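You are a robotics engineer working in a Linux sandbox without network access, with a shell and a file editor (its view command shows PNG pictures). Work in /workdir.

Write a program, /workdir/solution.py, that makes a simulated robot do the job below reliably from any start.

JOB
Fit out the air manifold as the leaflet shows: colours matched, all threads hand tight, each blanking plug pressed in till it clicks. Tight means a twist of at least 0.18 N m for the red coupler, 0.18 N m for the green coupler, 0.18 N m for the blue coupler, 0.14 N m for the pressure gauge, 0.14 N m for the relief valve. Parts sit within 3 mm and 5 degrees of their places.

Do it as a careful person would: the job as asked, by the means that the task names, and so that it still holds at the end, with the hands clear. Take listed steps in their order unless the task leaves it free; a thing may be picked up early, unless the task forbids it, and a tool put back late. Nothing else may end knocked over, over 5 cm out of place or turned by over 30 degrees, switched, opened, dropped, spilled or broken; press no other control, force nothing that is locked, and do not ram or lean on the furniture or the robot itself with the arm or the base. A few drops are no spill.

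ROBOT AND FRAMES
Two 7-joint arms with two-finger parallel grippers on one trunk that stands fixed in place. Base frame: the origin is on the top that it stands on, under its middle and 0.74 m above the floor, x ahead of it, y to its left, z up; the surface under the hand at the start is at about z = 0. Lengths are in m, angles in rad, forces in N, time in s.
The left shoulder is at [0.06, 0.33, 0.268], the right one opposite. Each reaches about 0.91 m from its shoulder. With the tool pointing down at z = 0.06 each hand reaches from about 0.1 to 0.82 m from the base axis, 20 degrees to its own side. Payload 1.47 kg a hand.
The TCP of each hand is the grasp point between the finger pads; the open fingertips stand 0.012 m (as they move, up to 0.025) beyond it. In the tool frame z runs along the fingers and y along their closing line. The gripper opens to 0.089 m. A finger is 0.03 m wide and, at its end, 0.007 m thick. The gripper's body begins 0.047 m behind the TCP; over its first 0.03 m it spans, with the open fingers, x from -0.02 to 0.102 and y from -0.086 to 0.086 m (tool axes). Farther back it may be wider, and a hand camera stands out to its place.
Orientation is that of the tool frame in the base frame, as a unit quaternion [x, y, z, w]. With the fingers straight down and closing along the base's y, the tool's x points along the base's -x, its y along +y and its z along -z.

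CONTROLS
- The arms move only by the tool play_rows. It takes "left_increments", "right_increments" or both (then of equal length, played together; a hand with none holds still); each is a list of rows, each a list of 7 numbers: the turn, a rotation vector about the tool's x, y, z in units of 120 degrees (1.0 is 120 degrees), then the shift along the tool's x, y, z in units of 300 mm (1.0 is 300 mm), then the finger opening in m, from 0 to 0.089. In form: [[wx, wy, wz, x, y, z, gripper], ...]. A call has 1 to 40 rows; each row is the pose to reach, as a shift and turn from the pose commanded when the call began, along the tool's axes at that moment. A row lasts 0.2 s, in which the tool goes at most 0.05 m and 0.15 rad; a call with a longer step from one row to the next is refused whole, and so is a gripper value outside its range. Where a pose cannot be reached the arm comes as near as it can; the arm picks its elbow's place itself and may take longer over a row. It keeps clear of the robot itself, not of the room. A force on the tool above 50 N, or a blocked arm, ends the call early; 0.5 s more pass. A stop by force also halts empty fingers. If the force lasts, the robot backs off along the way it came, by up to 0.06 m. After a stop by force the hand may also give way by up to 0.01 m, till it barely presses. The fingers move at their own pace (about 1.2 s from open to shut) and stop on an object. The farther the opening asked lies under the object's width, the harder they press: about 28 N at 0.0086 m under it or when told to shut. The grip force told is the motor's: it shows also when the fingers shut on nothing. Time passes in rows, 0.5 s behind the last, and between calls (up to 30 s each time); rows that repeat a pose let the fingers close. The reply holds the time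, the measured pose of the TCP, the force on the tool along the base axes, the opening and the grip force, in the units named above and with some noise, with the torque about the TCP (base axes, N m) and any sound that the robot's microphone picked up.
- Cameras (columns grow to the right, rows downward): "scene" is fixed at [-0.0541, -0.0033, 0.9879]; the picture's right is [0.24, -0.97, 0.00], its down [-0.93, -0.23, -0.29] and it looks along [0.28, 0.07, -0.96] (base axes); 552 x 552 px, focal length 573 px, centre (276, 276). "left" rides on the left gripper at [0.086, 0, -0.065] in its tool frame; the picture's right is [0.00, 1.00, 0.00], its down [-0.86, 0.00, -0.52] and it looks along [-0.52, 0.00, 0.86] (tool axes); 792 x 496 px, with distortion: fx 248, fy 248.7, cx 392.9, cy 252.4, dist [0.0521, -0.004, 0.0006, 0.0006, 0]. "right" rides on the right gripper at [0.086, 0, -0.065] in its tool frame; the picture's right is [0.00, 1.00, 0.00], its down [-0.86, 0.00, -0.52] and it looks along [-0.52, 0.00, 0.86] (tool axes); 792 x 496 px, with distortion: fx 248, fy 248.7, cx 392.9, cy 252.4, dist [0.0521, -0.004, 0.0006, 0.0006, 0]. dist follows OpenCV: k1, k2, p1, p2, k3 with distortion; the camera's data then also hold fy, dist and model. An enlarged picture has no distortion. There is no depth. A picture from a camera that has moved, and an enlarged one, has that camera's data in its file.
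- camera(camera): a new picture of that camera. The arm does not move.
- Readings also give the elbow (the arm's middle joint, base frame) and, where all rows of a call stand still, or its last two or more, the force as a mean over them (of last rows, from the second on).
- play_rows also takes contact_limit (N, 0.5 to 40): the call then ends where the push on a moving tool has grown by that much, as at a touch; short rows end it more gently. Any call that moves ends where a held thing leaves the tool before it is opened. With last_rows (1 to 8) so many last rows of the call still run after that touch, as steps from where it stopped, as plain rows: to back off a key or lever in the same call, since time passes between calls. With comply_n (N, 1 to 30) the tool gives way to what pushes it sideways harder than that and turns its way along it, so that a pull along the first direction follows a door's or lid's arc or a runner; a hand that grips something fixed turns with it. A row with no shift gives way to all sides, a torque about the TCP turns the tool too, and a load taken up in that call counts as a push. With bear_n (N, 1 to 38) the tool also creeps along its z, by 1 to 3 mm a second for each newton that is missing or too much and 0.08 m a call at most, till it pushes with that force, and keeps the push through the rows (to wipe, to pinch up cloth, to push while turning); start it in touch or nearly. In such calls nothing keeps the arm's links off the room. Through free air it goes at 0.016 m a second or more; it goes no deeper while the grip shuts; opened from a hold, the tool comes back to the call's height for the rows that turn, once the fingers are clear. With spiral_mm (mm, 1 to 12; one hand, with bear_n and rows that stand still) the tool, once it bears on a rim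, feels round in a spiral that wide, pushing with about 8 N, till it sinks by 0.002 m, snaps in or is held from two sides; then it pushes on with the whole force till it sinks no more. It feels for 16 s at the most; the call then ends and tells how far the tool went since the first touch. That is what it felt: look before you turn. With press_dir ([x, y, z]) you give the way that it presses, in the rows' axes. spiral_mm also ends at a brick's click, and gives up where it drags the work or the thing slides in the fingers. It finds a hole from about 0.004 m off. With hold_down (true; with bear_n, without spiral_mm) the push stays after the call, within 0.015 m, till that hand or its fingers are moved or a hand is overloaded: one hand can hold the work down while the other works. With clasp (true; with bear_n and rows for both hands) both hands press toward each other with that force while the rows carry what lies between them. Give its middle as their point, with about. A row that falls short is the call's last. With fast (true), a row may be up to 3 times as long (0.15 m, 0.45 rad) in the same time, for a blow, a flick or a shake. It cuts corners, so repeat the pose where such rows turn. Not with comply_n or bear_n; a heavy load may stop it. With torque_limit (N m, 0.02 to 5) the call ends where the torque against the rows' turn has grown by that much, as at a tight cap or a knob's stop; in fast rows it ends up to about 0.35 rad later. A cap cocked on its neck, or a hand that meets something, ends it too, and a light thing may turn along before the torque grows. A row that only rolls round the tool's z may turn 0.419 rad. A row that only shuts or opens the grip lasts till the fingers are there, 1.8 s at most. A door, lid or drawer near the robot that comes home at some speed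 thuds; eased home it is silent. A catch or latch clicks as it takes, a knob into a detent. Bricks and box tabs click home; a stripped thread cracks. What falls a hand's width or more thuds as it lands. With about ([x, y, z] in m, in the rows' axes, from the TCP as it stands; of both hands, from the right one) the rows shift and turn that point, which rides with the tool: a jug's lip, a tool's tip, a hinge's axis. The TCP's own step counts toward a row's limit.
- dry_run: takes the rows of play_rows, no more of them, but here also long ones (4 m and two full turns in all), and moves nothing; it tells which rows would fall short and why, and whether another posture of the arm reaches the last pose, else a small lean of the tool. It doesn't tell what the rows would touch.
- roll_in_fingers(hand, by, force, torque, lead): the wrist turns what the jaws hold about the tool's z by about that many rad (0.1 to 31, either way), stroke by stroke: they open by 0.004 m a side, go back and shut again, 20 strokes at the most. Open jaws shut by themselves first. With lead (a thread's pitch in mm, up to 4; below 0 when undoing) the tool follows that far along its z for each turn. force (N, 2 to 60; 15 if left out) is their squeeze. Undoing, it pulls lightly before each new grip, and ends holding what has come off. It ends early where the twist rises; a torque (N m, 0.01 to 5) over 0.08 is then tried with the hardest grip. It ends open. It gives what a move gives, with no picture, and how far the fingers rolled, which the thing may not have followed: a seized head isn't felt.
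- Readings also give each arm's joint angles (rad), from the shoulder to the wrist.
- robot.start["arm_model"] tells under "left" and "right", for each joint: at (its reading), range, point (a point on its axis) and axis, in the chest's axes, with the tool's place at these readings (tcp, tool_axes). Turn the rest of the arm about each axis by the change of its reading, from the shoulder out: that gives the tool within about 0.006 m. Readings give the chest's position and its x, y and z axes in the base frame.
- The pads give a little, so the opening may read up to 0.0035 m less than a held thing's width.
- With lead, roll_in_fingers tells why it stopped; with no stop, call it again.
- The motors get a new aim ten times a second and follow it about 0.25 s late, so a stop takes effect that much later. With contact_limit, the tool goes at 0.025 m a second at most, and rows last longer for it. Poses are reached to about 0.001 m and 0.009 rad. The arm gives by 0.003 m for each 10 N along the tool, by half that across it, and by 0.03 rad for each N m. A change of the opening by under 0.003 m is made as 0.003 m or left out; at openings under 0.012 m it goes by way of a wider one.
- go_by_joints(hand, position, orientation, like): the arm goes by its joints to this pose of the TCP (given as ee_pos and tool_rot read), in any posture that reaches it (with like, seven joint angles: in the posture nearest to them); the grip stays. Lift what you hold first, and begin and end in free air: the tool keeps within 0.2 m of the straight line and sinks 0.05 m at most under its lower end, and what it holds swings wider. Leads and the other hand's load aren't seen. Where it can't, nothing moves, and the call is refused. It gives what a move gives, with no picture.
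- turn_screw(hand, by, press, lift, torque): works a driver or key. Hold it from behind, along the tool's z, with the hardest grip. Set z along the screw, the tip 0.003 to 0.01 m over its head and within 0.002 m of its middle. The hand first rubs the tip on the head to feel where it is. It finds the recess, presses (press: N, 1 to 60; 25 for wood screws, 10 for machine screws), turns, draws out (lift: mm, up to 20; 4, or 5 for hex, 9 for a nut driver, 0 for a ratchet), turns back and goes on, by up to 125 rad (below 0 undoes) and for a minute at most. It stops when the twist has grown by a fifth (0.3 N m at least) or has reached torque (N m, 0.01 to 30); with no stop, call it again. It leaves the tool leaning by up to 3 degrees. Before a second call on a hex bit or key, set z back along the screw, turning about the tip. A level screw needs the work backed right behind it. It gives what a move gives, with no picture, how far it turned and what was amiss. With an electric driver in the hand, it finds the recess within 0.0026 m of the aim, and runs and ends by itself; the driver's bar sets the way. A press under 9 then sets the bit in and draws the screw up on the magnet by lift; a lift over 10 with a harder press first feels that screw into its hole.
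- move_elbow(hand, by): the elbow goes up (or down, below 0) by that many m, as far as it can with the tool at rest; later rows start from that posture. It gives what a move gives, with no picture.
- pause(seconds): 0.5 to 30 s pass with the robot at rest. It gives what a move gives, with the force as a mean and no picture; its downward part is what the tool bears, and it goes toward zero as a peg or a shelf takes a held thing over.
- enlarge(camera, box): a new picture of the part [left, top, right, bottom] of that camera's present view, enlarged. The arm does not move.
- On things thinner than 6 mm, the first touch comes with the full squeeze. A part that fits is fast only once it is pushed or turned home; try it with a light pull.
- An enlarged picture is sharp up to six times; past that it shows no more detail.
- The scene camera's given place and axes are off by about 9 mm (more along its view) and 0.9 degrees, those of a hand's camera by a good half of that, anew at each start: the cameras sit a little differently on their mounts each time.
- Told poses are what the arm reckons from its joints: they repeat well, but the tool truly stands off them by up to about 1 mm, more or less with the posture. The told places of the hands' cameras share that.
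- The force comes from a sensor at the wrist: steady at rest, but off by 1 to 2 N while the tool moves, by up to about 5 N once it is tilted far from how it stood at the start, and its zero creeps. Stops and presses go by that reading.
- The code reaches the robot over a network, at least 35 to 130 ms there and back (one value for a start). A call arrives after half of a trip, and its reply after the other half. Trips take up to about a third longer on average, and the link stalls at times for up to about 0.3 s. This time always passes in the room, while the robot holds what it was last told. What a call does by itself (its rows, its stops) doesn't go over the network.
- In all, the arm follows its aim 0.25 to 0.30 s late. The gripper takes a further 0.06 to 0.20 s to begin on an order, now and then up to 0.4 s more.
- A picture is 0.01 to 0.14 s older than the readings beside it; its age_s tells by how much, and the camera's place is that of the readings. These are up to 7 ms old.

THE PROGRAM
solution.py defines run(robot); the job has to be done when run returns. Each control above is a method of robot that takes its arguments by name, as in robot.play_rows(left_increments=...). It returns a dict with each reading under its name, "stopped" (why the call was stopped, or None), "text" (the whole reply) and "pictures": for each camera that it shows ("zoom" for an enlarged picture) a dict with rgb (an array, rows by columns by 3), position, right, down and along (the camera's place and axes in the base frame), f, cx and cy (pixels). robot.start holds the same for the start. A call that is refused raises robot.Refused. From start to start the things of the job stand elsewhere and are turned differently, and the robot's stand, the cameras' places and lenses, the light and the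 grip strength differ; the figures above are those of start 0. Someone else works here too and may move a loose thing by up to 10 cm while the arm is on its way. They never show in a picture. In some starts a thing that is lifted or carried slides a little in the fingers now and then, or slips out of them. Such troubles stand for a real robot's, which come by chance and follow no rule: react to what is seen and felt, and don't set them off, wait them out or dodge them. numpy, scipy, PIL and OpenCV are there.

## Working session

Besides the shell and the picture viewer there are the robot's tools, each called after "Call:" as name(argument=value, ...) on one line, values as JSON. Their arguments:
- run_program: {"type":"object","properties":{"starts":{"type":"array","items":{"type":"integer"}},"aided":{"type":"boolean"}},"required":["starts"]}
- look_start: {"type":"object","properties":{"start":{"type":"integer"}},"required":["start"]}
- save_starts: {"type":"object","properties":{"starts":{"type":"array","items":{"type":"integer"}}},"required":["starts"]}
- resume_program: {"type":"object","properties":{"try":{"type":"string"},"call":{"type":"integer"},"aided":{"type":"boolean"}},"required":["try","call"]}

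Start 0 reads:
clock: 0.0
left_ee_pos: [0.3706, 0.1272, 0.3324]
left_tool_rot: [0.0, 1.0, 0.0, 0.0]
left_force: [0.0, 0.0, 0.0]
left_ft_torque: [0.0, 0.0, 0.0]
left_grip_width: 0.0889
left_grip_force: 0.1
left_joint angles: [1.066, -0.401, -0.393, 2.103, -0.152, 1.414, -2.416]
left_elbow: [0.0441, 0.4011, 0.5571]
right_ee_pos: [0.4162, -0.2021, 0.2928]
right_tool_rot: [0.0, 1.0, 0.0, 0.0]
right_force: [0.0, 0.0, 0.0]
right_ft_torque: [0.0, 0.0, 0.0]
right_grip_width: 0.0889
right_grip_force: 0.1
right_joint angles: [1.393, -0.559, -0.836, 2.176, -0.412, 1.379, -2.419]
right_elbow: [0.0761, -0.46, 0.5349]
chest position: [0.0001, -0.0, 0.2681]
chest axes: [[1.0, 0.0, 0.0], [0.0, 1.0, 0.0], [0.0, 0.0, 1.0]]
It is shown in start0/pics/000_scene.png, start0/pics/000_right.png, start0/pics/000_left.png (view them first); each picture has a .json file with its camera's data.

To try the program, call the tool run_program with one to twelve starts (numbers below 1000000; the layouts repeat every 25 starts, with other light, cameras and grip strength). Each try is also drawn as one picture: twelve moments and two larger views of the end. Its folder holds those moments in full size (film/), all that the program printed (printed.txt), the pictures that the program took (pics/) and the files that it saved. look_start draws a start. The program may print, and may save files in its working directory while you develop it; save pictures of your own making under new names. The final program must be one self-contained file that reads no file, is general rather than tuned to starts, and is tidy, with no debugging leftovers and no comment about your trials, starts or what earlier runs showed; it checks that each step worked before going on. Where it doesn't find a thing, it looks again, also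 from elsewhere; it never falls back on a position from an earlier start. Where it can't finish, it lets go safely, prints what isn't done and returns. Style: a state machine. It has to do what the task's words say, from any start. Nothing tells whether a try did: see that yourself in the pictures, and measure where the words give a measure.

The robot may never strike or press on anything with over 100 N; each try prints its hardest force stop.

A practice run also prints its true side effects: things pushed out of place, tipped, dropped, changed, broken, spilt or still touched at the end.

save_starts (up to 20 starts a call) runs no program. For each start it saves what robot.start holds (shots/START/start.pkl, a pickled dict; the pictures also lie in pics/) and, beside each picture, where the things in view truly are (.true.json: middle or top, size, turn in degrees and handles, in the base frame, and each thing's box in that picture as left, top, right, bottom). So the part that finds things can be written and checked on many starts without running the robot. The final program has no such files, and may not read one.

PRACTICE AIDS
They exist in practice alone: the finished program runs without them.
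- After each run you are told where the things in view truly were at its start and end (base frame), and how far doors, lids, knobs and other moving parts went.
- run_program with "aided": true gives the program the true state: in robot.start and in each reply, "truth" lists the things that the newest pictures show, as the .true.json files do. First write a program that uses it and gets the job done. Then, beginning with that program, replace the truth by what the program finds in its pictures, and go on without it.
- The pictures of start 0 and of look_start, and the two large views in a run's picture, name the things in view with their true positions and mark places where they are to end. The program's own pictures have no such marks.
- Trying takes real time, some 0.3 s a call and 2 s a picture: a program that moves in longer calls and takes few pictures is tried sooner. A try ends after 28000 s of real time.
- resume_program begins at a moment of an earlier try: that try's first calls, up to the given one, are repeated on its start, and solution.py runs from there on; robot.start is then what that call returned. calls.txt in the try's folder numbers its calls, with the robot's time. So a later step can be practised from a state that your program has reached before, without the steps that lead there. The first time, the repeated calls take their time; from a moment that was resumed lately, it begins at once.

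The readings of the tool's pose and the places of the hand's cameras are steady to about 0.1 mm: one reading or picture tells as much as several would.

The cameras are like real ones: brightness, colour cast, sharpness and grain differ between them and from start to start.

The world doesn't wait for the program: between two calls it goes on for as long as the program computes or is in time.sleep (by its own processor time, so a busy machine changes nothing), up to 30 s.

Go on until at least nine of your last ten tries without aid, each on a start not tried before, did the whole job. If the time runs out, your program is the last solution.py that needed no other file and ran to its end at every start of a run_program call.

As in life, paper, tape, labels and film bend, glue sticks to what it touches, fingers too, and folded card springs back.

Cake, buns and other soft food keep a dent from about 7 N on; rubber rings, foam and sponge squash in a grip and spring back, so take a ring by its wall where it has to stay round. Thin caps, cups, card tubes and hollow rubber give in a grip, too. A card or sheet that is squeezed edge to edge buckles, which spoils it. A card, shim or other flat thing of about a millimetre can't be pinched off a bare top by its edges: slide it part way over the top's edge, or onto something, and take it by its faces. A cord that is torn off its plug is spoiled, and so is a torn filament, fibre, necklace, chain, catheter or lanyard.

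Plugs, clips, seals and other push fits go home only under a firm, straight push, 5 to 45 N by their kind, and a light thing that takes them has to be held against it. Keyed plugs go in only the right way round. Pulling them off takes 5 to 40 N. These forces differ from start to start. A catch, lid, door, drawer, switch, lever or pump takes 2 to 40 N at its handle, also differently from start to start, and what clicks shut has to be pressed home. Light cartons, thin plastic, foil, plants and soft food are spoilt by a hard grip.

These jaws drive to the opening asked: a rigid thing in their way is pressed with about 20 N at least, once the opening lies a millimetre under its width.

```bash
cd /workdir; ls -laR . | head -50; for f in start0/pics/*.json; do echo $f; cat $f; echo; done; nproc; python3 --version; free -g
```

```text
.:
total 16
drwxr-xr-x  4 agent agent 4096 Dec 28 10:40 .
drwxr-xr-x 22 root  root  4096 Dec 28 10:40 ..
drwxr-xr-x  2 agent agent 4096 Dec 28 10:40 pics
drwxr-xr-x  3 agent agent 4096 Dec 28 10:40 start0

./pics:
total 8
drwxr-xr-x 2 agent agent 4096 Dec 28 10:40 .
drwxr-xr-x 4 agent agent 4096 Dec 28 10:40 ..

./start0:
total 12
drwxr-xr-x 3 agent agent 4096 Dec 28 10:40 .
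drwxr-xr-x 4 agent agent 4096 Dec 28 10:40 ..
drwxr-xr-x 2 agent agent 4096 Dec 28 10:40 pics

./start0/pics:
total 1544
drwxr-xr-x 2 agent agent   4096 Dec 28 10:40 .
drwxr-xr-x 3 agent agent   4096 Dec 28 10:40 ..
-rw-r--r-- 1 agent agent    272 Jan  1  1970 000_left.json
-rw-r--r-- 1 agent agent 538254 Jan  1  1970 000_left.png
-rw-r--r-- 1 agent agent    274 Jan  1  1970 000_right.json
-rw-r--r-- 1 agent agent 515198 Jan  1  1970 000_right.png
-rw-r--r-- 1 agent agent    197 Jan  1  1970 000_scene.json
-rw-r--r-- 1 agent agent 499756 Jan  1  1970 000_scene.png
start0/pics/000_left.json
{"position": [0.2846, 0.1274, 0.3965], "right": [0.0008, 1.0, -0.0012], "down": [0.855, -0.0001, 0.5186], "along": [0.5186, -0.0014, -0.855], "f": 248.0, "cx": 392.9, "cy": 252.4, "fy": 248.7, "dist": [0.0521, -0.004, 0.0006, 0.0006, 0], "model": "radial", "age_s": 0.027}
start0/pics/000_right.json
{"position": [0.3309, -0.2015, 0.3569], "right": [0.0007, 1.0, -0.0022], "down": [0.8556, 0.0006, 0.5178], "along": [0.5178, -0.0022, -0.8556], "f": 248.0, "cx": 392.9, "cy": 252.4, "fy": 248.7, "dist": [0.0521, -0.004, 0.0006, 0.0006, 0], "model": "radial", "age_s": 0.024}
start0/pics/000_scene.json
{"position": [-0.0541, -0.0033, 0.9879], "right": [0.243, -0.97, 0.0], "down": [-0.9291, -0.2328, -0.2872], "along": [0.2786, 0.0698, -0.9579], "f": 572.8, "cx": 276.0, "cy": 276.0, "age_s": 0.085}
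2
Python 3.13.15
               total        used        free      shared  buff/cache   available
Mem:               3           0           3           0           0           3
Swap:              0           0           0
```

View /workdir/start0/pics/000_scene.png

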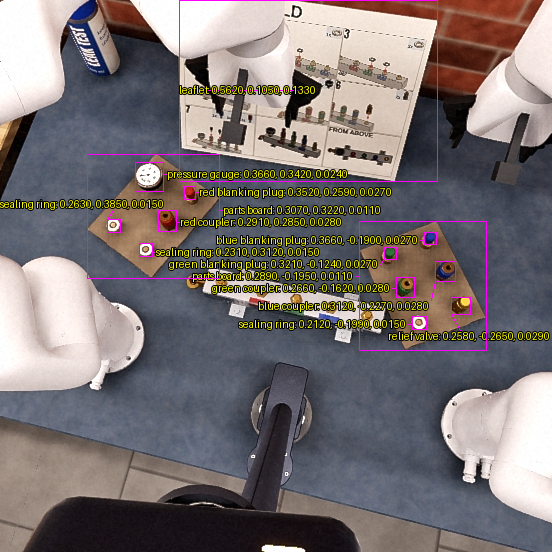

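View /workdir/start0/pics/000_right.png

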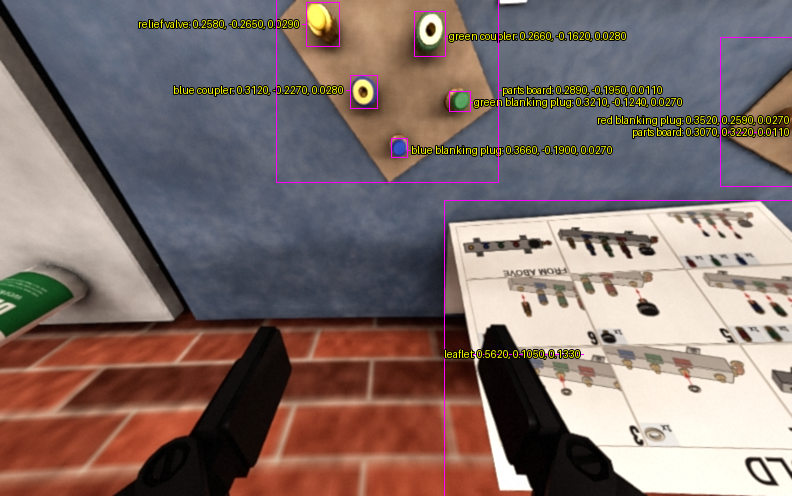

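View /workdir/start0/pics/000_left.png

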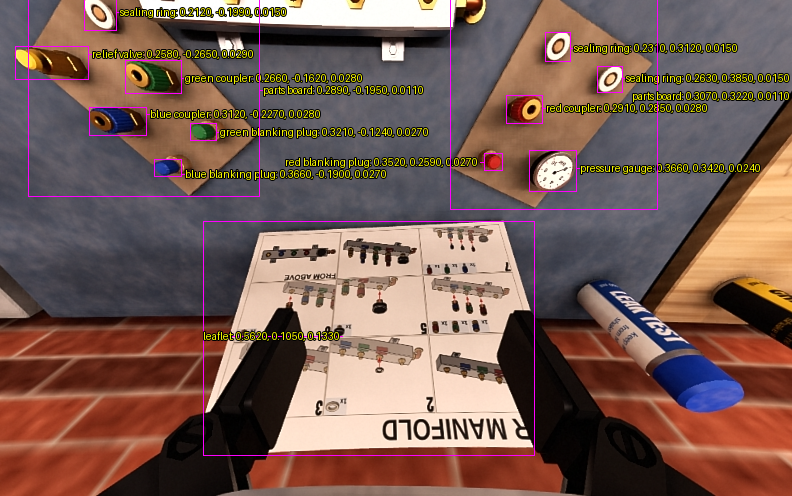

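Call:
save_starts(starts=[0,1,2,3,4,5,6,7,8,9,10,11])

```text
shots/0: start.pkl, pics/000_scene.true.json, pics/000_right.true.json, pics/000_left.true.json
shots/1: start.pkl, pics/000_scene.true.json, pics/000_right.true.json, pics/000_left.true.json
shots/2: start.pkl, pics/000_scene.true.json, pics/000_right.true.json, pics/000_left.true.json
shots/3: start.pkl, pics/000_scene.true.json, pics/000_right.true.json, pics/000_left.true.json
shots/4: start.pkl, pics/000_scene.true.json, pics/000_right.true.json, pics/000_left.true.json
shots/5: start.pkl, pics/000_scene.true.json, pics/000_right.true.json, pics/000_left.true.json
shots/6: start.pkl, pics/000_scene.true.json, pics/000_right.true.json, pics/000_left.true.json
shots/7: start.pkl, pics/000_scene.true.json, pics/000_right.true.json, pics/000_left.true.json
shots/8: start.pkl, pics/000_scene.true.json, pics/000_right.true.json, pics/000_left.true.json
shots/9: start.pkl, pics/000_scene.true.json, pics/000_right.true.json, pics/000_left.true.json
shots/10: start.pkl, pics/000_scene.true.json, pics/000_right.true.json, pics/000_left.true.json
shots/11: start.pkl, pics/000_scene.true.json, pics/000_right.true.json, pics/000_left.true.json
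```

```bash
cd /workdir; ls -R shots/0; cat shots/0/pics/000_scene.true.json; python3 -c "
import pickle
d=pickle.load(open('shots/0/start.pkl','rb'))
for k,v in d.items():
    if k=='pictures':
        for c,p in v.items(): print(c,{a:(b.shape if hasattr(b,'shape') else b) for a,b in p.items()})
    else: print(k,v)
"
```

```text
shots/0:
pics
start.pkl

shots/0/pics:
000_left.json
000_left.png
000_left.true.json
000_right.json
000_right.png
000_right.true.json
000_scene.json
000_scene.png
000_scene.true.json
{"time_s": 0.0, "things": [{"name": "sealing ring", "centre": [0.263, 0.385, 0.015], "size": [0.024, 0.024, 0.004], "yaw": -114.0, "tilt": 0, "foot_top_z": [0.013, 0.017], "box": [107, 219, 120, 232]}, {"name": "sealing ring", "centre": [0.231, 0.312, 0.015], "size": [0.024, 0.024, 0.004], "yaw": -114.0, "tilt": 0, "foot_top_z": [0.013, 0.017], "box": [139, 243, 152, 256]}, {"name": "sealing ring", "centre": [0.212, -0.199, 0.015], "size": [0.024, 0.024, 0.004], "yaw": -55.0, "tilt": 0, "foot_top_z": [0.013, 0.017], "box": [412, 316, 426, 329]}, {"name": "red coupler", "centre": [0.291, 0.285, 0.028], "size": [0.027, 0.027, 0.046], "yaw": -114.0, "tilt": 0, "foot_top_z": [0.005, 0.051], "box": [158, 210, 176, 231]}, {"name": "red blanking plug", "centre": [0.352, 0.259, 0.027], "size": [0.018, 0.018, 0.039], "yaw": -114.0, "tilt": 0, "foot_top_z": [0.007, 0.046], "box": [184, 186, 195, 199]}, {"name": "green coupler", "centre": [0.266, -0.162, 0.028], "size": [0.027, 0.027, 0.046], "yaw": -55.0, "tilt": 0, "foot_top_z": [0.005, 0.051], "box": [396, 277, 414, 297]}, {"name": "green blanking plug", "centre": [0.321, -0.124, 0.027], "size": [0.018, 0.018, 0.039], "yaw": -55.0, "tilt": 0, "foot_top_z": [0.007, 0.046], "box": [384, 247, 396, 259]}, {"name": "blue coupler",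 "centre": [0.312, -0.227, 0.028], "size": [0.027, 0.027, 0.046], "yaw": -55.0, "tilt": 0, "foot_top_z": [0.005, 0.051], "box": [435, 261, 455, 281]}, {"name": "blue blanking plug", "centre": [0.366, -0.19, 0.027], "size": [0.018, 0.018, 0.039], "yaw": -55.0, "tilt": 0, "foot_top_z": [0.007, 0.046], "box": [424, 232, 436, 244]}, {"name": "pressure gauge", "centre": [0.366, 0.342, 0.024], "size": [0.05, 0.05, 0.038], "yaw": -114.0, "tilt": 0, "foot_top_z": [0.005, 0.043], "box": [135, 162, 163, 191]}, {"name": "relief valve", "centre": [0.258, -0.265, 0.029], "size": [0.024, 0.024, 0.048], "yaw": -55.0, "tilt": 0, "foot_top_z": [0.005, 0.053], "box": [451, 297, 470, 314]}, {"name": "leaflet", "centre": [0.562, 0.105, 0.133], "size": [0.42, 0.193, 0.265], "yaw": -86.0, "tilt": 0, "foot_top_z": [0.0, 0.265], "box": [179, 0, 437, 181]}, {"name": "parts board", "centre": [0.289, -0.195, 0.011], "size": [0.16, 0.2, 0.022], "yaw": -55.0, "tilt": 0, "foot_top_z": [0.0, 0.022], "box": [359, 221, 486, 350]}, {"name": "parts board", "centre": [0.307, 0.322, 0.011], "size": [0.16, 0.2, 0.022], "yaw": -114.0, "tilt": 0, "foot_top_z": [0.0, 0.022], "box": [87, 154, 219, 278]}]}stopped None
text clock: 0.0
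left_ee_pos: [0.3706, 0.1272, 0.3324]
left_tool_rot: [0.0, 1.0, 0.0, 0.0]
left_force: [0.0, 0.0, 0.0]
left_ft_torque: [0.0, 0.0, 0.0]
left_grip_width: 0.0889
left_grip_force: 0.1
left_joint angles: [1.066, -0.401, -0.393, 2.103, -0.152, 1.414, -2.416]
left_elbow: [0.0441, 0.4011, 0.5571]
right_ee_pos: [0.4162, -0.2021, 0.2928]
right_tool_rot: [0.0, 1.0, 0.0, 0.0]
right_force: [0.0, 0.0, 0.0]
right_ft_torque: [0.0, 0.0, 0.0]
right_grip_width: 0.0889
right_grip_force: 0.1
right_joint angles: [1.393, -0.559, -0.836, 2.176, -0.412, 1.379, -2.419]
right_elbow: [0.0761, -0.46, 0.5349]
chest position: [0.0001, -0.0, 0.2681]
chest axes: [[1.0, 0.0, 0.0], [0.0, 1.0, 0.0], [0.0, 0.0, 1.0]]
clock 0.0
left_ee_pos [0.3706, 0.1272, 0.3324]
left_tool_rot [0.0, 1.0, 0.0, 0.0]
left_force [0.0, 0.0, 0.0]
left_ft_torque [0.0, 0.0, 0.0]
left_grip_width 0.0889
left_grip_force 0.1
left_joint angles [1.066, -0.401, -0.393, 2.103, -0.152, 1.414, -2.416]
left_elbow [0.0441, 0.4011, 0.5571]
right_ee_pos [0.4162, -0.2021, 0.2928]
right_tool_rot [0.0, 1.0, 0.0, 0.0]
right_force [0.0, 0.0, 0.0]
right_ft_torque [0.0, 0.0, 0.0]
right_grip_width 0.0889
right_grip_force 0.1
right_joint angles [1.393, -0.559, -0.836, 2.176, -0.412, 1.379, -2.419]
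right_elbow [0.0761, -0.46, 0.5349]
chest position [0.0001, -0.0, 0.2681]
chest axes [[1.0, 0.0, 0.0], [0.0, 1.0, 0.0], [0.0, 0.0, 1.0]]
scene {'position': (3,), 'right': (3,), 'down': (3,), 'along': (3,), 'f': 572.8, 'cx': 276.0, 'cy': 276.0, 'age_s': 0.085, 'rgb': (552, 552, 3)}
right {'position': (3,), 'right': (3,), 'down': (3,), 'along': (3,), 'f': 248.0, 'cx': 392.9, 'cy': 252.4, 'fy': 248.7, 'dist': (5,), 'model': 'radial', 'age_s': 0.024, 'rgb': (496, 792, 3)}
left {'position': (3,), 'right': (3,), 'down': (3,), 'along': (3,), 'f': 248.0, 'cx': 392.9, 'cy': 252.4, 'fy': 248.7, 'dist': (5,), 'model': 'radial', 'age_s': 0.027, 'rgb': (496, 792, 3)}
arm_model {'left': {'at': [1.0657, -0.4016, -0.39252, 2.10242, -0.15219, 1.41459, -2.41623], 'range': [[-3.05433, 3.05433], [-2.02458, 2.05949], [-3.05433, 3.05433], [-0.05236, 3.15905], [-3.05433, 3.05433], [-1.65806, 3.10669], [-3.05433, 3.05433]], 'point': [[0.06, 0.33, 0.0], [0.06, 0.33, 0.0], [0.0046, 0.4302, 0.2697], [0.0438, 0.4009, 0.2887], [0.3136, 0.1773, 0.3112], [0.3136, 0.1773, 0.3112], [0.3705, 0.1269, 0.2142]], 'axis': [[0.0, 0.0, -1.0], [0.8751, 0.4839, 0.0], [0.1891, -0.3421, -0.9205], [0.6382, 0.7552, -0.1495], [-0.7391, 0.6554, 0.1554], [0.6635, 0.7482, 0.0003], [-0.0004, 0.0, 1.0]], 'slides': [False, False, False, False, False, False, False], 'tcp': [0.3706, 0.1269, 0.0644], 'tool_axes': [[-1.0, 0.0001, -0.0004], [0.0001, 1.0, 0.0], [0.0004, 0.0, -1.0]]}, 'right': {'at': [1.39365, -0.55763, -0.83619, 2.17608, -0.41207, 1.37933, -2.41938], 'range': [[-3.05433, 3.05433], [-2.02458, 2.05949], [-3.05433, 3.05433], [-0.05236, 3.15905], [-3.05433, 3.05433], [-1.65806, 3.10669], [-3.05433, 3.05433]], 'point': [[0.06, -0.33, 0.0], [0.06, -0.33, 0.0], [0.0327, -0.4826, 0.2486], [0.0763, -0.4601, 0.2673], [0.3591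, -0.2521, 0.2716], [0.3591, -0.2521, 0.2716], [0.4161, -0.2019, 0.1745]], 'axis': [[0.0, 0.0, 1.0], [-0.9843, 0.1763, 0.0], [-0.0933, -0.521, 0.8485], [-0.5488, 0.738, 0.3928], [0.7363, 0.6492, -0.191], [-0.6614, 0.75, -0.0005], [-0.0003, -0.0009, -1.0]], 'slides': [False, False, False, False, False, False, False], 'tcp': [0.4161, -0.202, 0.0247], 'tool_axes': [[-1.0, -0.0005, 0.0003], [-0.0005, 1.0, -0.0009], [-0.0003, -0.0009, -1.0]]}}
```

Call:
save_starts(starts=[12,13,14,15,16,17,18,19,20,21,22,23,24])

```text
shots/12: start.pkl, pics/000_scene.true.json, pics/000_right.true.json, pics/000_left.true.json
shots/13: start.pkl, pics/000_scene.true.json, pics/000_right.true.json, pics/000_left.true.json
shots/14: start.pkl, pics/000_scene.true.json, pics/000_right.true.json, pics/000_left.true.json
shots/15: start.pkl, pics/000_scene.true.json, pics/000_right.true.json, pics/000_left.true.json
shots/16: start.pkl, pics/000_scene.true.json, pics/000_right.true.json, pics/000_left.true.json
shots/17: start.pkl, pics/000_scene.true.json, pics/000_right.true.json, pics/000_left.true.json
shots/18: start.pkl, pics/000_scene.true.json, pics/000_right.true.json, pics/000_left.true.json
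shots/19: start.pkl, pics/000_scene.true.json, pics/000_right.true.json, pics/000_left.true.json
shots/20: start.pkl, pics/000_scene.true.json, pics/000_right.true.json, pics/000_left.true.json
shots/21: start.pkl, pics/000_scene.true.json, pics/000_right.true.json, pics/000_left.true.json
shots/22: start.pkl, pics/000_scene.true.json, pics/000_right.true.json, pics/000_left.true.json
shots/23: start.pkl, pics/000_scene.true.json, pics/000_right.true.json, pics/000_left.true.json
shots/24: start.pkl, pics/000_scene.true.json, pics/000_right.true.json, pics/000_left.true.json
```

```bash
cd /workdir; mkdir -p v; python3 -c "
from PIL import Image
ims=[Image.open(f'shots/{i}/pics/000_scene.png') for i in range(25)]
for k in range(0,25,6):
    W=Image.new('RGB',(552*3,552*2))
    for j,im in enumerate(ims[k:k+6]): W.paste(im,(552*(j%3),552*(j//3)))
    W.save(f'v/sc{k}.png')
"
```

```text
(no output)
```

View /workdir/v/sc0.png

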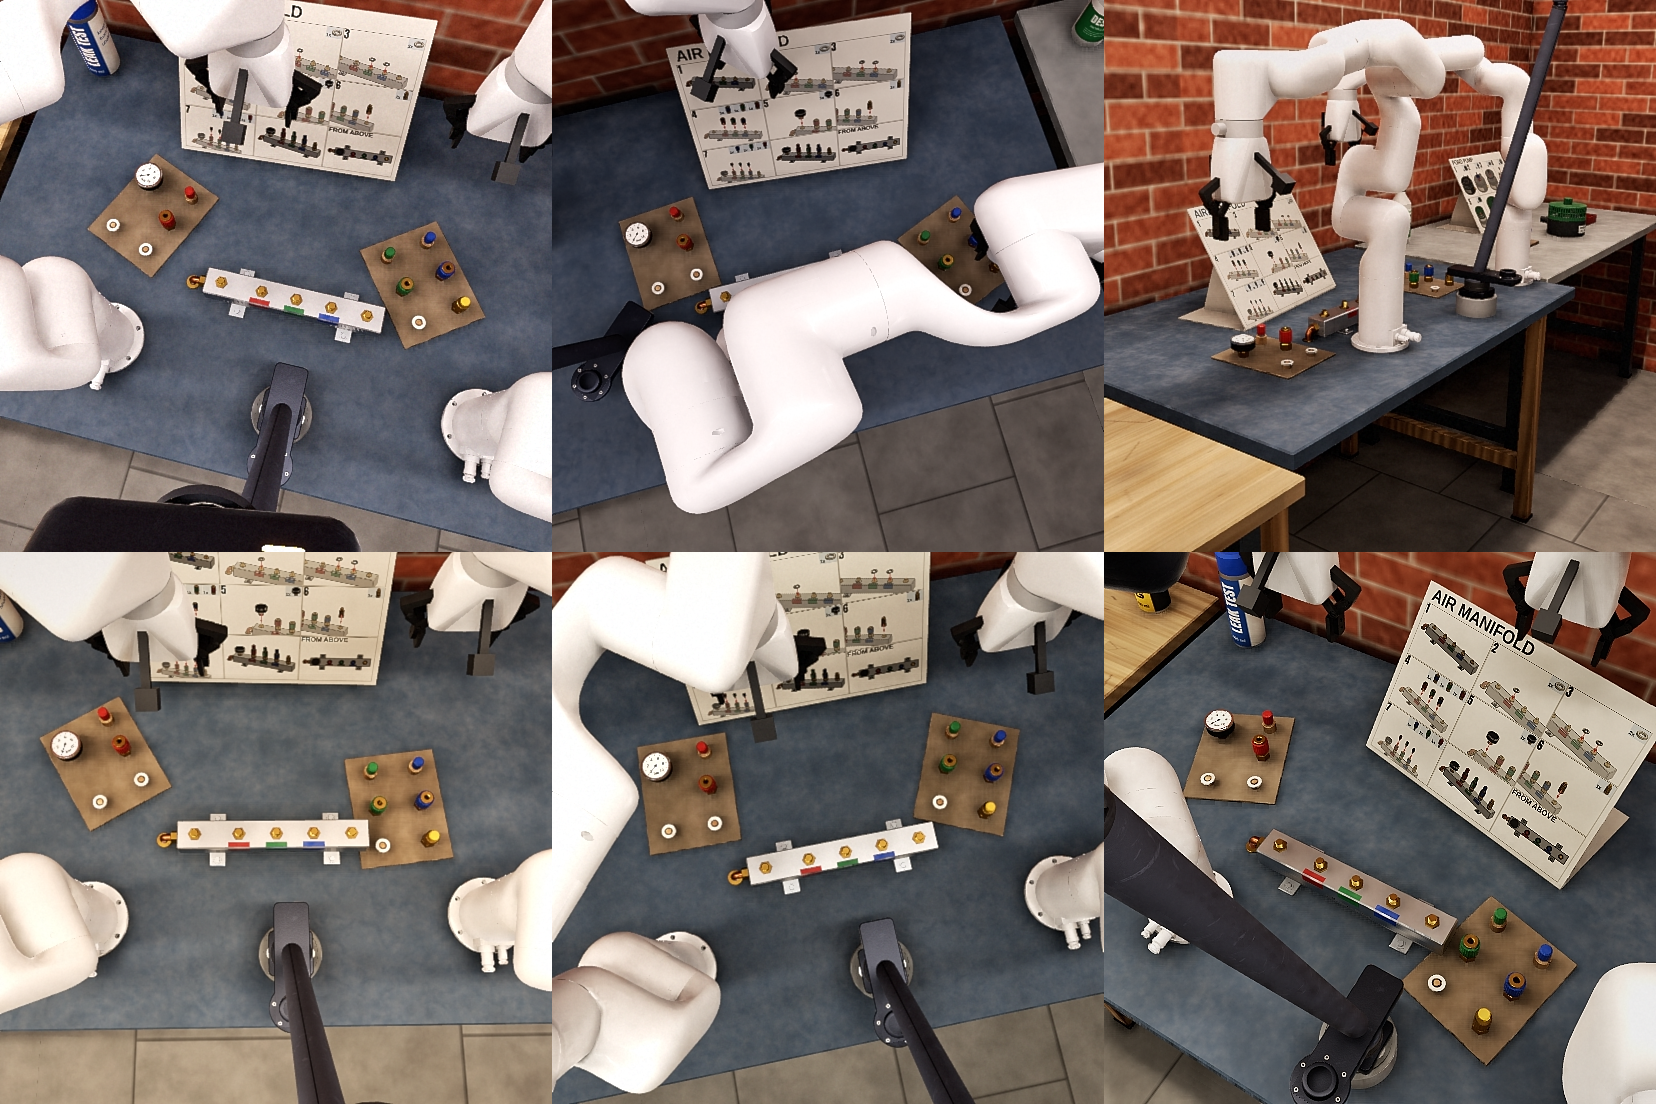

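View /workdir/v/sc6.png

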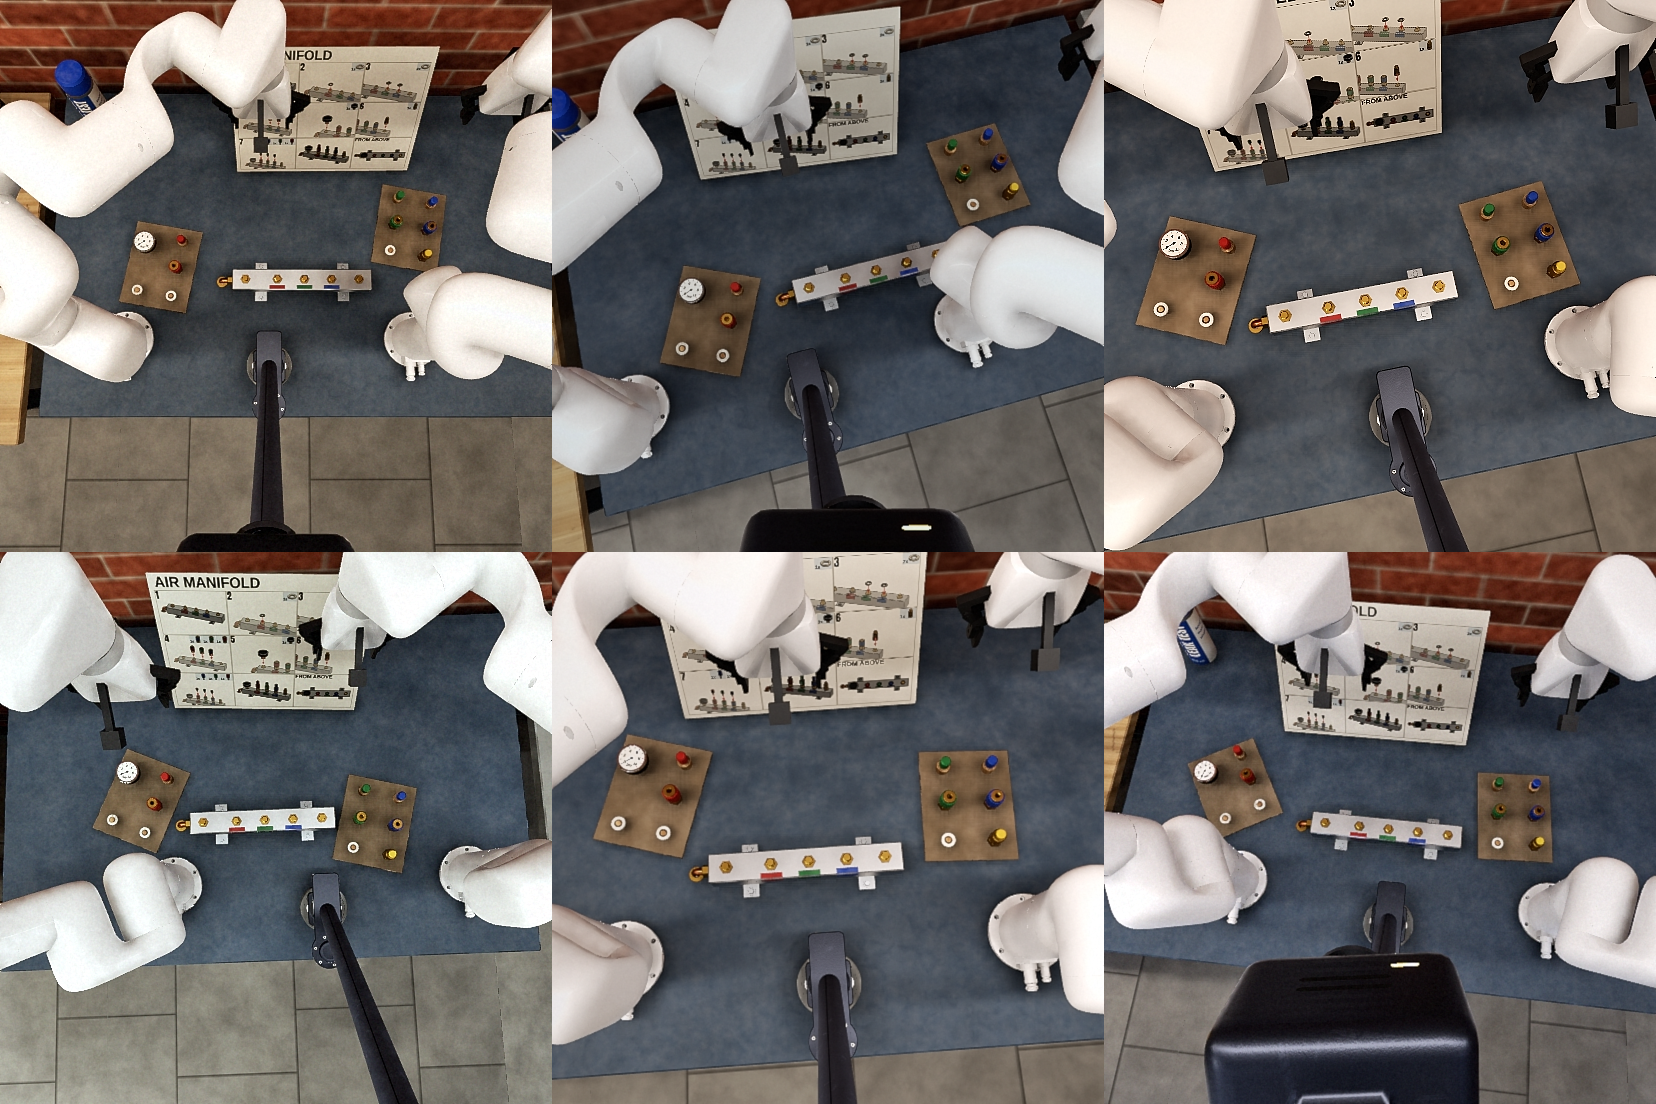

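```bash
cd /workdir; python3 -c "
from PIL import Image
ims=[Image.open(f'shots/{i}/pics/000_scene.png') for i in range(25)]
W=Image.new('RGB',(400*5,400*3))
for j,im in enumerate(ims[12:]): W.paste(im.resize((400,400)),(400*(j%5),400*(j//5)))
W.save('v/sc12.png')
import json,pickle,numpy as np
for i in range(25):
    th={}
    for c in ('scene','left','right'):
        for t in json.load(open(f'shots/{i}/pics/000_{c}.true.json'))['things']:
            th[(t['name'],tuple(t['centre']))]=t
    d=pickle.load(open(f'shots/{i}/start.pkl','rb'))
    print(i,[(t['centre'][:2],t['yaw']) for t in th.values() if t['name'] in('parts board','leaflet')], sorted(set(t['name'] for t in th.values())-{'parts board','leaflet','sealing ring','red coupler','green coupler','blue coupler','red blanking plug','green blanking plug','blue blanking plug','pressure gauge','relief valve'}), d['left_ee_pos'],d['right_ee_pos'],d['chest position'])
"
```

```text
0 [([0.562, 0.105], -86.0), ([0.289, -0.195], -55.0), ([0.307, 0.322], -114.0)] [] [0.3706, 0.1272, 0.3324] [0.4162, -0.2021, 0.2928] [0.0001, -0.0, 0.2681]
1 [([0.555, -0.043], -50.0), ([0.486, -0.456], -23.0), ([0.191, 0.051], -40.0)] [] [0.4617, -0.0239, 0.3338] [0.3941, -0.5047, 0.3305] [-0.0001, -0.0001, 0.268]
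2 [([0.47, 0.261], -81.0), ([0.186, 0.532], -87.0), ([0.232, -0.12], -89.0)] [] [0.0683, 0.7302, 0.3155] [0.3896, 0.0396, 0.3503] [0.0, 0.0001, 0.268]
3 [([0.249, -0.194], -83.0), ([0.585, 0.041], -91.0), ([0.337, 0.321], -60.0)] [] [0.355, 0.1659, 0.3208] [0.4094, -0.2165, 0.296] [0.0001, -0.0, 0.2678]
4 [([0.298, -0.223], -113.0), ([0.576, 0.02], -90.0), ([0.359, 0.268], -91.0)] [] [0.3782, 0.1019, 0.3417] [0.3982, -0.2357, 0.2716] [-0.0, -0.0, 0.2681]
5 [([0.506, 0.037], -105.0), ([0.338, 0.444], -66.0)] [] [0.3614, 0.2888, 0.3386] [0.4621, -0.0243, 0.3565] [0.0, -0.0001, 0.2682]
6 [([0.57, -0.128], -89.0), ([0.328, -0.339], -100.0), ([0.232, 0.257], -100.0)] [] [0.4626, 0.0146, 0.2759] [0.4654, -0.417, 0.292] [0.0, 0.0, 0.2679]
7 [([0.562, -0.103], -97.0), ([0.354, -0.455], -87.0), ([0.191, 0.157], -115.0)] [] [0.3884, -0.053, 0.2861] [0.3472, -0.5386, 0.3622] [0.0001, -0.0001, 0.2681]
8 [([0.581, 0.032], -90.0), ([0.251, -0.267], -84.0), ([0.295, 0.3], -114.0)] [] [0.3795, 0.0956, 0.3309] [0.3662, -0.2826, 0.3465] [0.0001, 0.0, 0.2679]
9 [([0.56, 0.107], -93.0), ([0.257, 0.402], -114.0), ([0.184, -0.13], -104.0)] [] [0.3484, 0.3047, 0.3633] [0.4604, -0.039, 0.2707] [-0.0, -0.0002, 0.2681]
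10 [([0.58, 0.019], -90.0), ([0.286, -0.262], -93.0), ([0.342, 0.285], -106.0)] [] [0.3898, 0.0358, 0.2974] [0.4265, -0.2691, 0.3165] [-0.0001, 0.0001, 0.268]
11 [([0.517, 0.077], -89.0), ([0.265, -0.251], -87.0), ([0.267, 0.377], -60.0)] [] [0.3706, 0.127, 0.3191] [0.3934, -0.2437, 0.2765] [-0.0001, -0.0001, 0.2681]
12 [([0.549, 0.109], -80.0), ([0.244, -0.28], -90.0), ([0.26, 0.317], -109.0)] [] [0.3861, 0.0658, 0.3046] [0.3257, -0.2177, 0.3567] [0.0001, 0.0, 0.268]
13 [([0.555, -0.054], -88.0), ([0.293, -0.31], -58.0)] [] [0.538, 0.036, 0.2745] [0.365, -0.2844, 0.3389] [-0.0, 0.0002, 0.2679]
14 [([0.534, -0.263], -92.0), ([0.144, 0.138], -90.0)] [] [0.3901, -0.0325, 0.3363] [0.0682, -0.7305, 0.3245] [-0.0, 0.0, 0.268]
15 [([0.514, -0.073], -84.0), ([0.249, -0.288], -81.0), ([0.314, 0.359], -108.0)] [] [0.3807, 0.0923, 0.2864] [0.3585, -0.2926, 0.34] [-0.0001, -0.0001, 0.2681]
16 [([0.582, 0.098], -92.0), ([0.317, -0.219], -77.0), ([0.342, 0.326], -100.0)] [] [0.365, 0.1408, 0.3184] [0.3507, -0.1749, 0.3581] [0.0002, -0.0002, 0.2681]
17 [([0.55, 0.099], -87.0), ([0.331, -0.294], -58.0), ([0.285, 0.336], -82.0)] [] [0.388, 0.0557, 0.2925] [0.3769, -0.268, 0.3422] [-0.0001, 0.0002, 0.2682]
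18 [([0.583, 0.012], -91.0), ([0.299, -0.258], -102.0), ([0.332, 0.311], -127.0)] [] [0.4542, 0.0891, 0.2777] [0.4093, -0.2176, 0.2619] [0.0, 0.0002, 0.268]
19 [([0.498, 0.146], -69.0), ([0.206, 0.567], -123.0), ([0.188, -0.055], -69.0)] [] [0.0687, 0.7304, 0.3298] [0.4623, 0.0208, 0.3346] [0.0001, 0.0001, 0.2681]
20 [([0.529, -0.002], -95.0), ([0.138, -0.173], -96.0), ([0.328, 0.45], -57.0)] [] [0.3268, 0.2155, 0.3696] [0.3837, -0.0761, 0.3213] [-0.0001, -0.0, 0.2679]
21 [([0.564, 0.107], -96.0), ([0.188, -0.067], -115.0), ([0.312, 0.533], -123.0)] ['can of leak finder'] [0.3554, 0.4871, 0.3697] [0.389, 0.0443, 0.2921] [0.0, 0.0001, 0.268]
22 [([0.339, -0.255], -88.0), ([0.54, 0.108], -88.0)] [] [0.3839, 0.0769, 0.364] [0.3757, -0.2708, 0.2999] [0.0002, -0.0001, 0.2679]
23 [([0.566, 0.041], -89.0), ([0.307, 0.308], -121.0), ([0.291, -0.281], -122.0)] [] [0.4518, 0.1007, 0.2604] [0.3633, -0.2875, 0.3685] [0.0, -0.0002, 0.268]
24 [([0.575, -0.151], -91.0), ([0.333, -0.386], -110.0), ([0.17, 0.153], -91.0)] [] [0.3904, -0.0292, 0.3288] [0.3533, -0.5344, 0.3361] [0.0001, -0.0, 0.2681]
```

View /workdir/v/sc12.png

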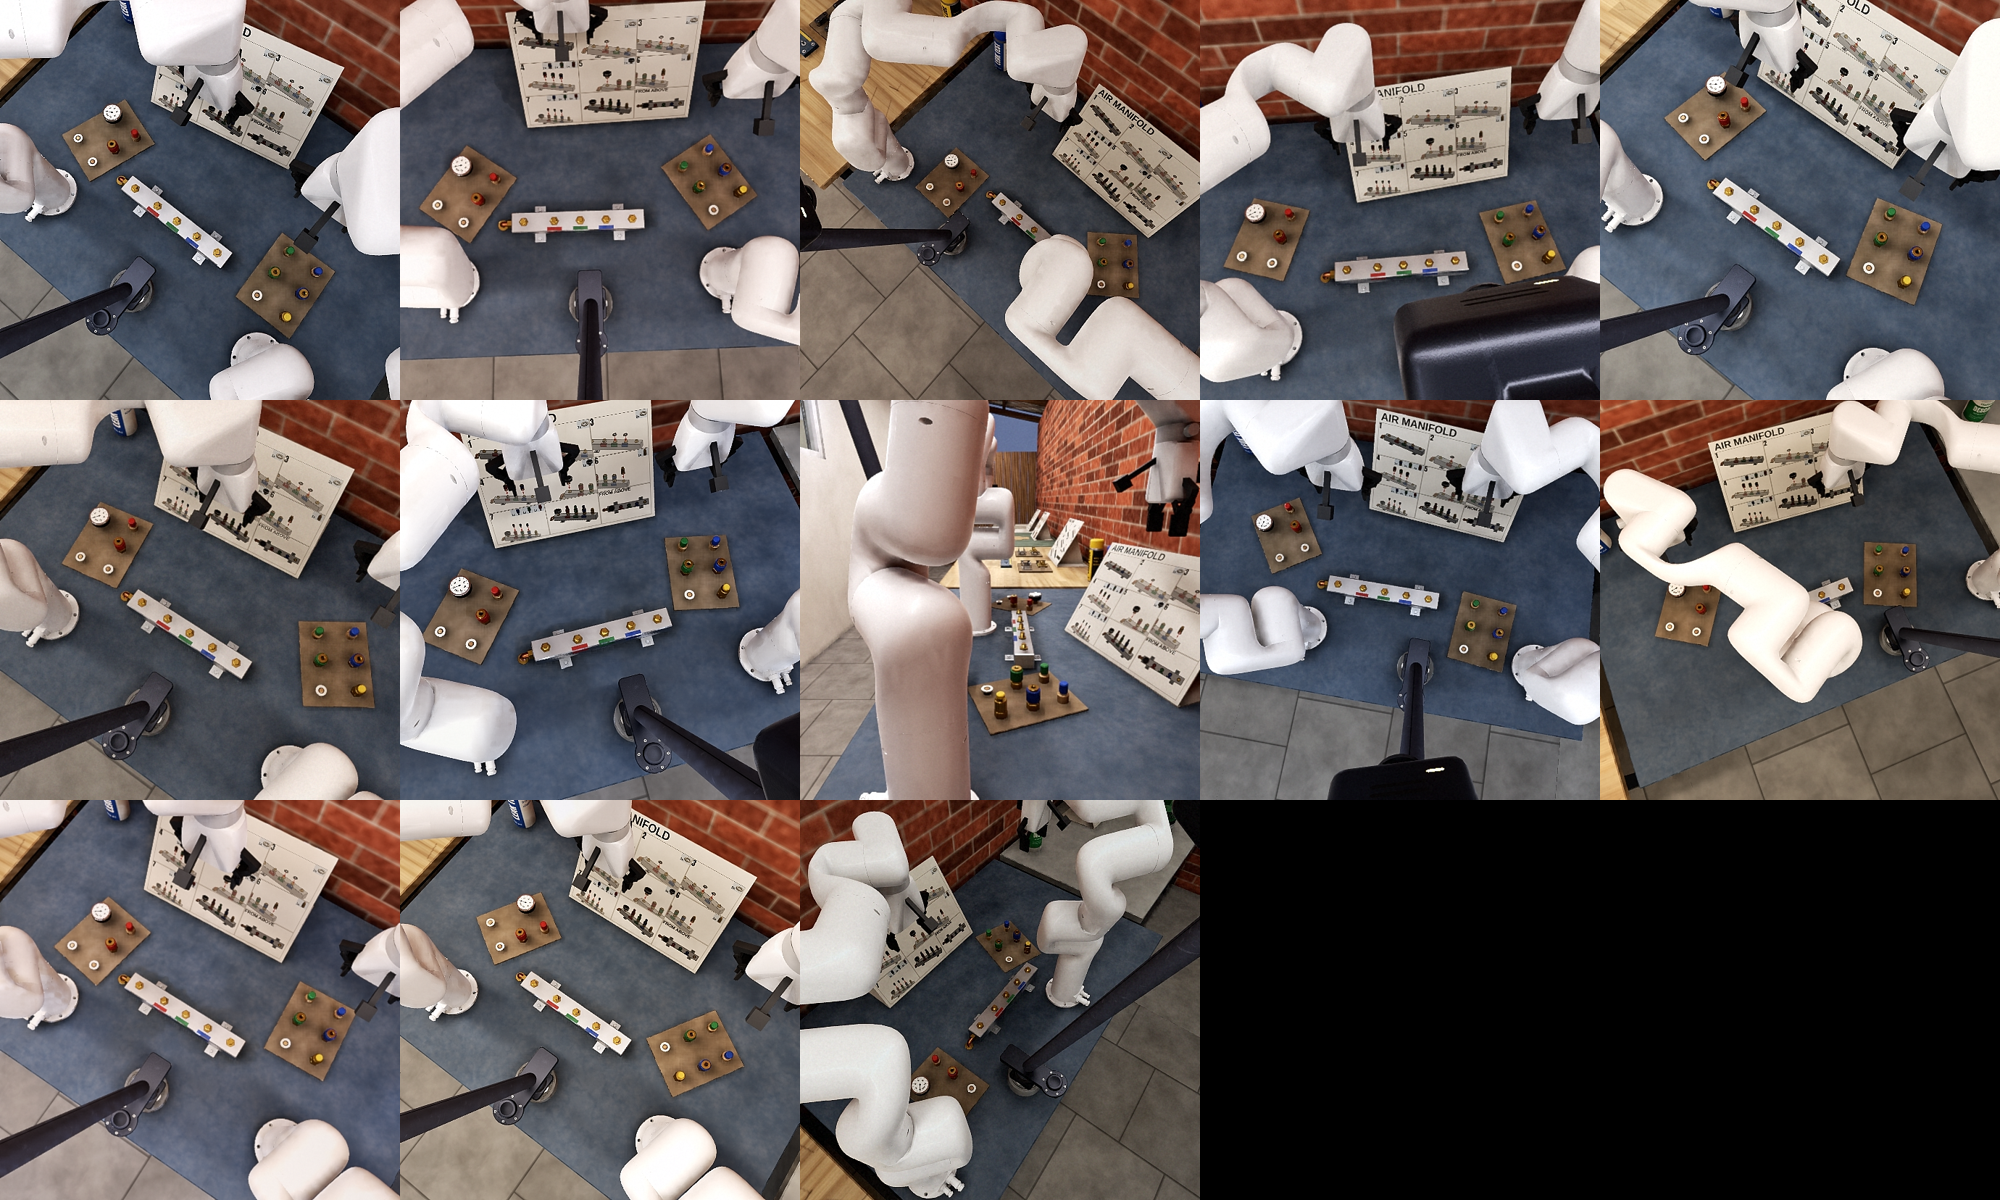

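```bash
cd /workdir; cat > solution.py <<'E'
import numpy as np
from PIL import Image
def run(robot):
    boxes={'a':[260,20,552,340],'b':[290,40,420,170],'c':[370,90,500,220],'d':[440,130,552,242],'e':[260,110,390,240],'f':[340,160,470,290],'g':[400,220,520,340],'m':[130,250,370,420],'p':[290,340,480,520],'q':[70,140,200,260]}
    for k,b in boxes.items():
        r=robot.enlarge(camera='scene',box=b)
        p=r['pictures']['zoom']
        print(k,p['rgb'].shape,{a:v for a,v in p.items() if a!='rgb'})
    print(r['text'])
E
```

```text
(no output)
```

Call:
run_program(starts=[5], aided=true)

```text
start 5: the program ran to its end; ended at 2 s after 10 calls; force stops 0; side effects: none; picture: runs/003_start5/film.png
truly, at the start (base frame, m): sealing ring middle [0.261, 0.453, 0.015], turned -66.0 degrees; sealing ring middle [0.294, 0.38, 0.015], turned -66.0 degrees; sealing ring middle [0.128, -0.049, 0.015], turned -106.0 degrees; red coupler middle [0.354, 0.408, 0.028], turned -66.0 degrees; red blanking plug middle [0.414, 0.435, 0.027], turned -66.0 degrees; green coupler middle [0.192, -0.066, 0.028], turned -106.0 degrees; green blanking plug middle [0.255, -0.084, 0.026], turned -106.0 degrees; blue coupler middle [0.17, -0.143, 0.028], turned -106.0 degrees; blue blanking plug middle [0.234, -0.161, 0.026], turned -106.0 degrees; pressure gauge middle [0.362, 0.501, 0.024], turned -66.0 degrees; relief valve middle [0.107, -0.126, 0.029], turned -106.0 degrees; leaflet middle [0.506, 0.037, 0.133], turned -105.0 degrees; parts board middle [0.338, 0.444, 0.011], turned -66.0 degrees
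truly, at the end (base frame, m): sealing ring middle [0.261, 0.453, 0.015], turned -66.0 degrees; sealing ring middle [0.294, 0.38, 0.015], turned -66.0 degrees; sealing ring middle [0.128, -0.049, 0.015], turned -106.0 degrees; red coupler middle [0.354, 0.408, 0.028], turned -66.0 degrees; red blanking plug middle [0.414, 0.435, 0.027], turned -66.0 degrees; green coupler middle [0.192, -0.066, 0.028], turned -106.0 degrees; green blanking plug middle [0.255, -0.084, 0.026], turned -106.0 degrees; blue coupler middle [0.17, -0.143, 0.028], turned -106.0 degrees; blue blanking plug middle [0.234, -0.161, 0.026], turned -106.0 degrees; pressure gauge middle [0.362, 0.501, 0.024], turned -66.0 degrees; relief valve middle [0.107, -0.126, 0.029], turned -106.0 degrees; leaflet middle [0.506, 0.037, 0.133], turned -105.0 degrees; parts board middle [0.338, 0.444, 0.011], turned -66.0 degrees
, -0.8703,  0.    ]), 'down': array([-0.7143, -0.4043, -0.5713]), 'along': array([ 0.4972,  0.2814, -0.8208]), 'f': 1166.1, 'cx': 75.9, 'cy': 441.6, 'age_s': 0.11}
b (552, 552, 3) {'position': array([-0.2321, -0.1635,  0.8991]), 'right': array([ 0.4925, -0.8703,  0.    ]), 'down': array([-0.7143, -0.4043, -0.5713]), 'along': array([ 0.4972,  0.2814, -0.8208]), 'f': 2870.5, 'cx': -59.4, 'cy': 1002.1, 'age_s': 0.124}
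c (552, 552, 3) {'position': array([-0.2321, -0.1635,  0.8991]), 'right': array([ 0.4925, -0.8703,  0.    ]), 'down': array([-0.7143, -0.4043, -0.5713]), 'along': array([ 0.4972,  0.2814, -0.8208]), 'f': 2870.5, 'cx': -399.1, 'cy': 789.8, 'age_s': 0.141}
d (552, 552, 3) {'position': array([-0.2321, -0.1635,  0.8991]), 'right': array([ 0.4925, -0.8703,  0.    ]), 'down': array([-0.7143, -0.4043, -0.5713]), 'along': array([ 0.4972,  0.2814, -0.8208]), 'f': 3331.8, 'cx': -808.3, 'cy': 719.6, 'age_s': 0.115}
e (552, 552, 3) {'position': array([-0.2321, -0.1635,  0.8991]), 'right': array([ 0.4925, -0.8703,  0.    ]), 'down': array([-0.7143, -0.4043, -0.5713]), 'along': array([ 0.4972,  0.2814, -0.8208]), 'f': 2870.5, 'cx': 67.9, 'cy': 704.9, 'age_s': 0.132}
f (552, 552, 3) {'position': array([-0.2321, -0.1635,  0.8991]), 'right': array([ 0.4925, -0.8703,  0.    ]), 'down': array([-0.7143, -0.4043, -0.5713]), 'along': array([ 0.4972,  0.2814, -0.8208]), 'f': 2870.5, 'cx': -271.8, 'cy': 492.6, 'age_s': 0.136}
g (552, 552, 3) {'position': array([-0.2321, -0.1635,  0.8991]), 'right': array([ 0.4925, -0.8703,  0.    ]), 'down': array([-0.7143, -0.4043, -0.5713]), 'along': array([ 0.4972,  0.2814, -0.8208]), 'f': 3109.7, 'cx': -570.4, 'cy': 257.6, 'age_s': 0.11}
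m (552, 552, 3) {'position': array([-0.2321, -0.1635,  0.8991]), 'right': array([ 0.4925, -0.8703,  0.    ]), 'down': array([-0.7143, -0.4043, -0.5713]), 'along': array([ 0.4972,  0.2814, -0.8208]), 'f': 1554.9, 'cx': 335.8, 'cy': 140.3, 'age_s': 0.137}
p (552, 552, 3) {'position': array([-0.2321, -0.1635,  0.8991]), 'right': array([ 0.4925, -0.8703,  0.    ]), 'down': array([-0.7143, -0.4043, -0.5713]), 'along': array([ 0.4972,  0.2814, -0.8208]), 'f': 1964.0, 'cx': -40.7, 'cy': -171.4, 'age_s': 0.121}
q (552, 552, 3) {'position': array([-0.2321, -0.1635,  0.8991]), 'right': array([ 0.4925, -0.8703,  0.    ]), 'down': array([-0.7143, -0.4043, -0.5713]), 'along': array([ 0.4972,  0.2814, -0.8208]), 'f': 2870.5, 'cx': 874.7, 'cy': 598.7, 'age_s': 0.138}
4.25 times; it has an f, cx and cy of its own
```

```bash
cd /workdir; ls -R runs/003_start5; python3 -c "
from PIL import Image
import glob
fs=sorted(glob.glob('runs/003_start5/pics/*zoom.png'))
print(fs)
W=Image.new('RGB',(552*3,552*2))
for j,f in enumerate(fs[1:7]): W.paste(Image.open(f),(552*(j%3),552*(j//3)))
W.save('v/a.png')
W=Image.new('RGB',(552*2,552*2))
for j,f in enumerate([fs[0]]+fs[7:]): W.paste(Image.open(f),(552*(j%2),552*(j//2)))
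W.save('v/b.png')
"
```

```text
runs/003_start5:
calls.txt
film
film.png
pics
printed.txt
solution.py

runs/003_start5/film:
00_0s.png
01_0s.png
02_0s.png
03_0s.png
04_0s.png
05_0s.png
06_2s.png
07_2s.png
08_2s.png
09_2s.png
10_2s.png
11_2s.png

runs/003_start5/pics:
000_left.json
000_left.png
000_right.json
000_right.png
000_scene.json
000_scene.png
001_zoom.json
001_zoom.png
002_zoom.json
002_zoom.png
003_zoom.json
003_zoom.png
004_zoom.json
004_zoom.png
005_zoom.json
005_zoom.png
006_zoom.json
006_zoom.png
007_zoom.json
007_zoom.png
008_zoom.json
008_zoom.png
009_zoom.json
009_zoom.png
010_zoom.json
010_zoom.png
['runs/003_start5/pics/001_zoom.png', 'runs/003_start5/pics/002_zoom.png', 'runs/003_start5/pics/003_zoom.png', 'runs/003_start5/pics/004_zoom.png', 'runs/003_start5/pics/005_zoom.png', 'runs/003_start5/pics/006_zoom.png', 'runs/003_start5/pics/007_zoom.png', 'runs/003_start5/pics/008_zoom.png', 'runs/003_start5/pics/009_zoom.png', 'runs/003_start5/pics/010_zoom.png']
```

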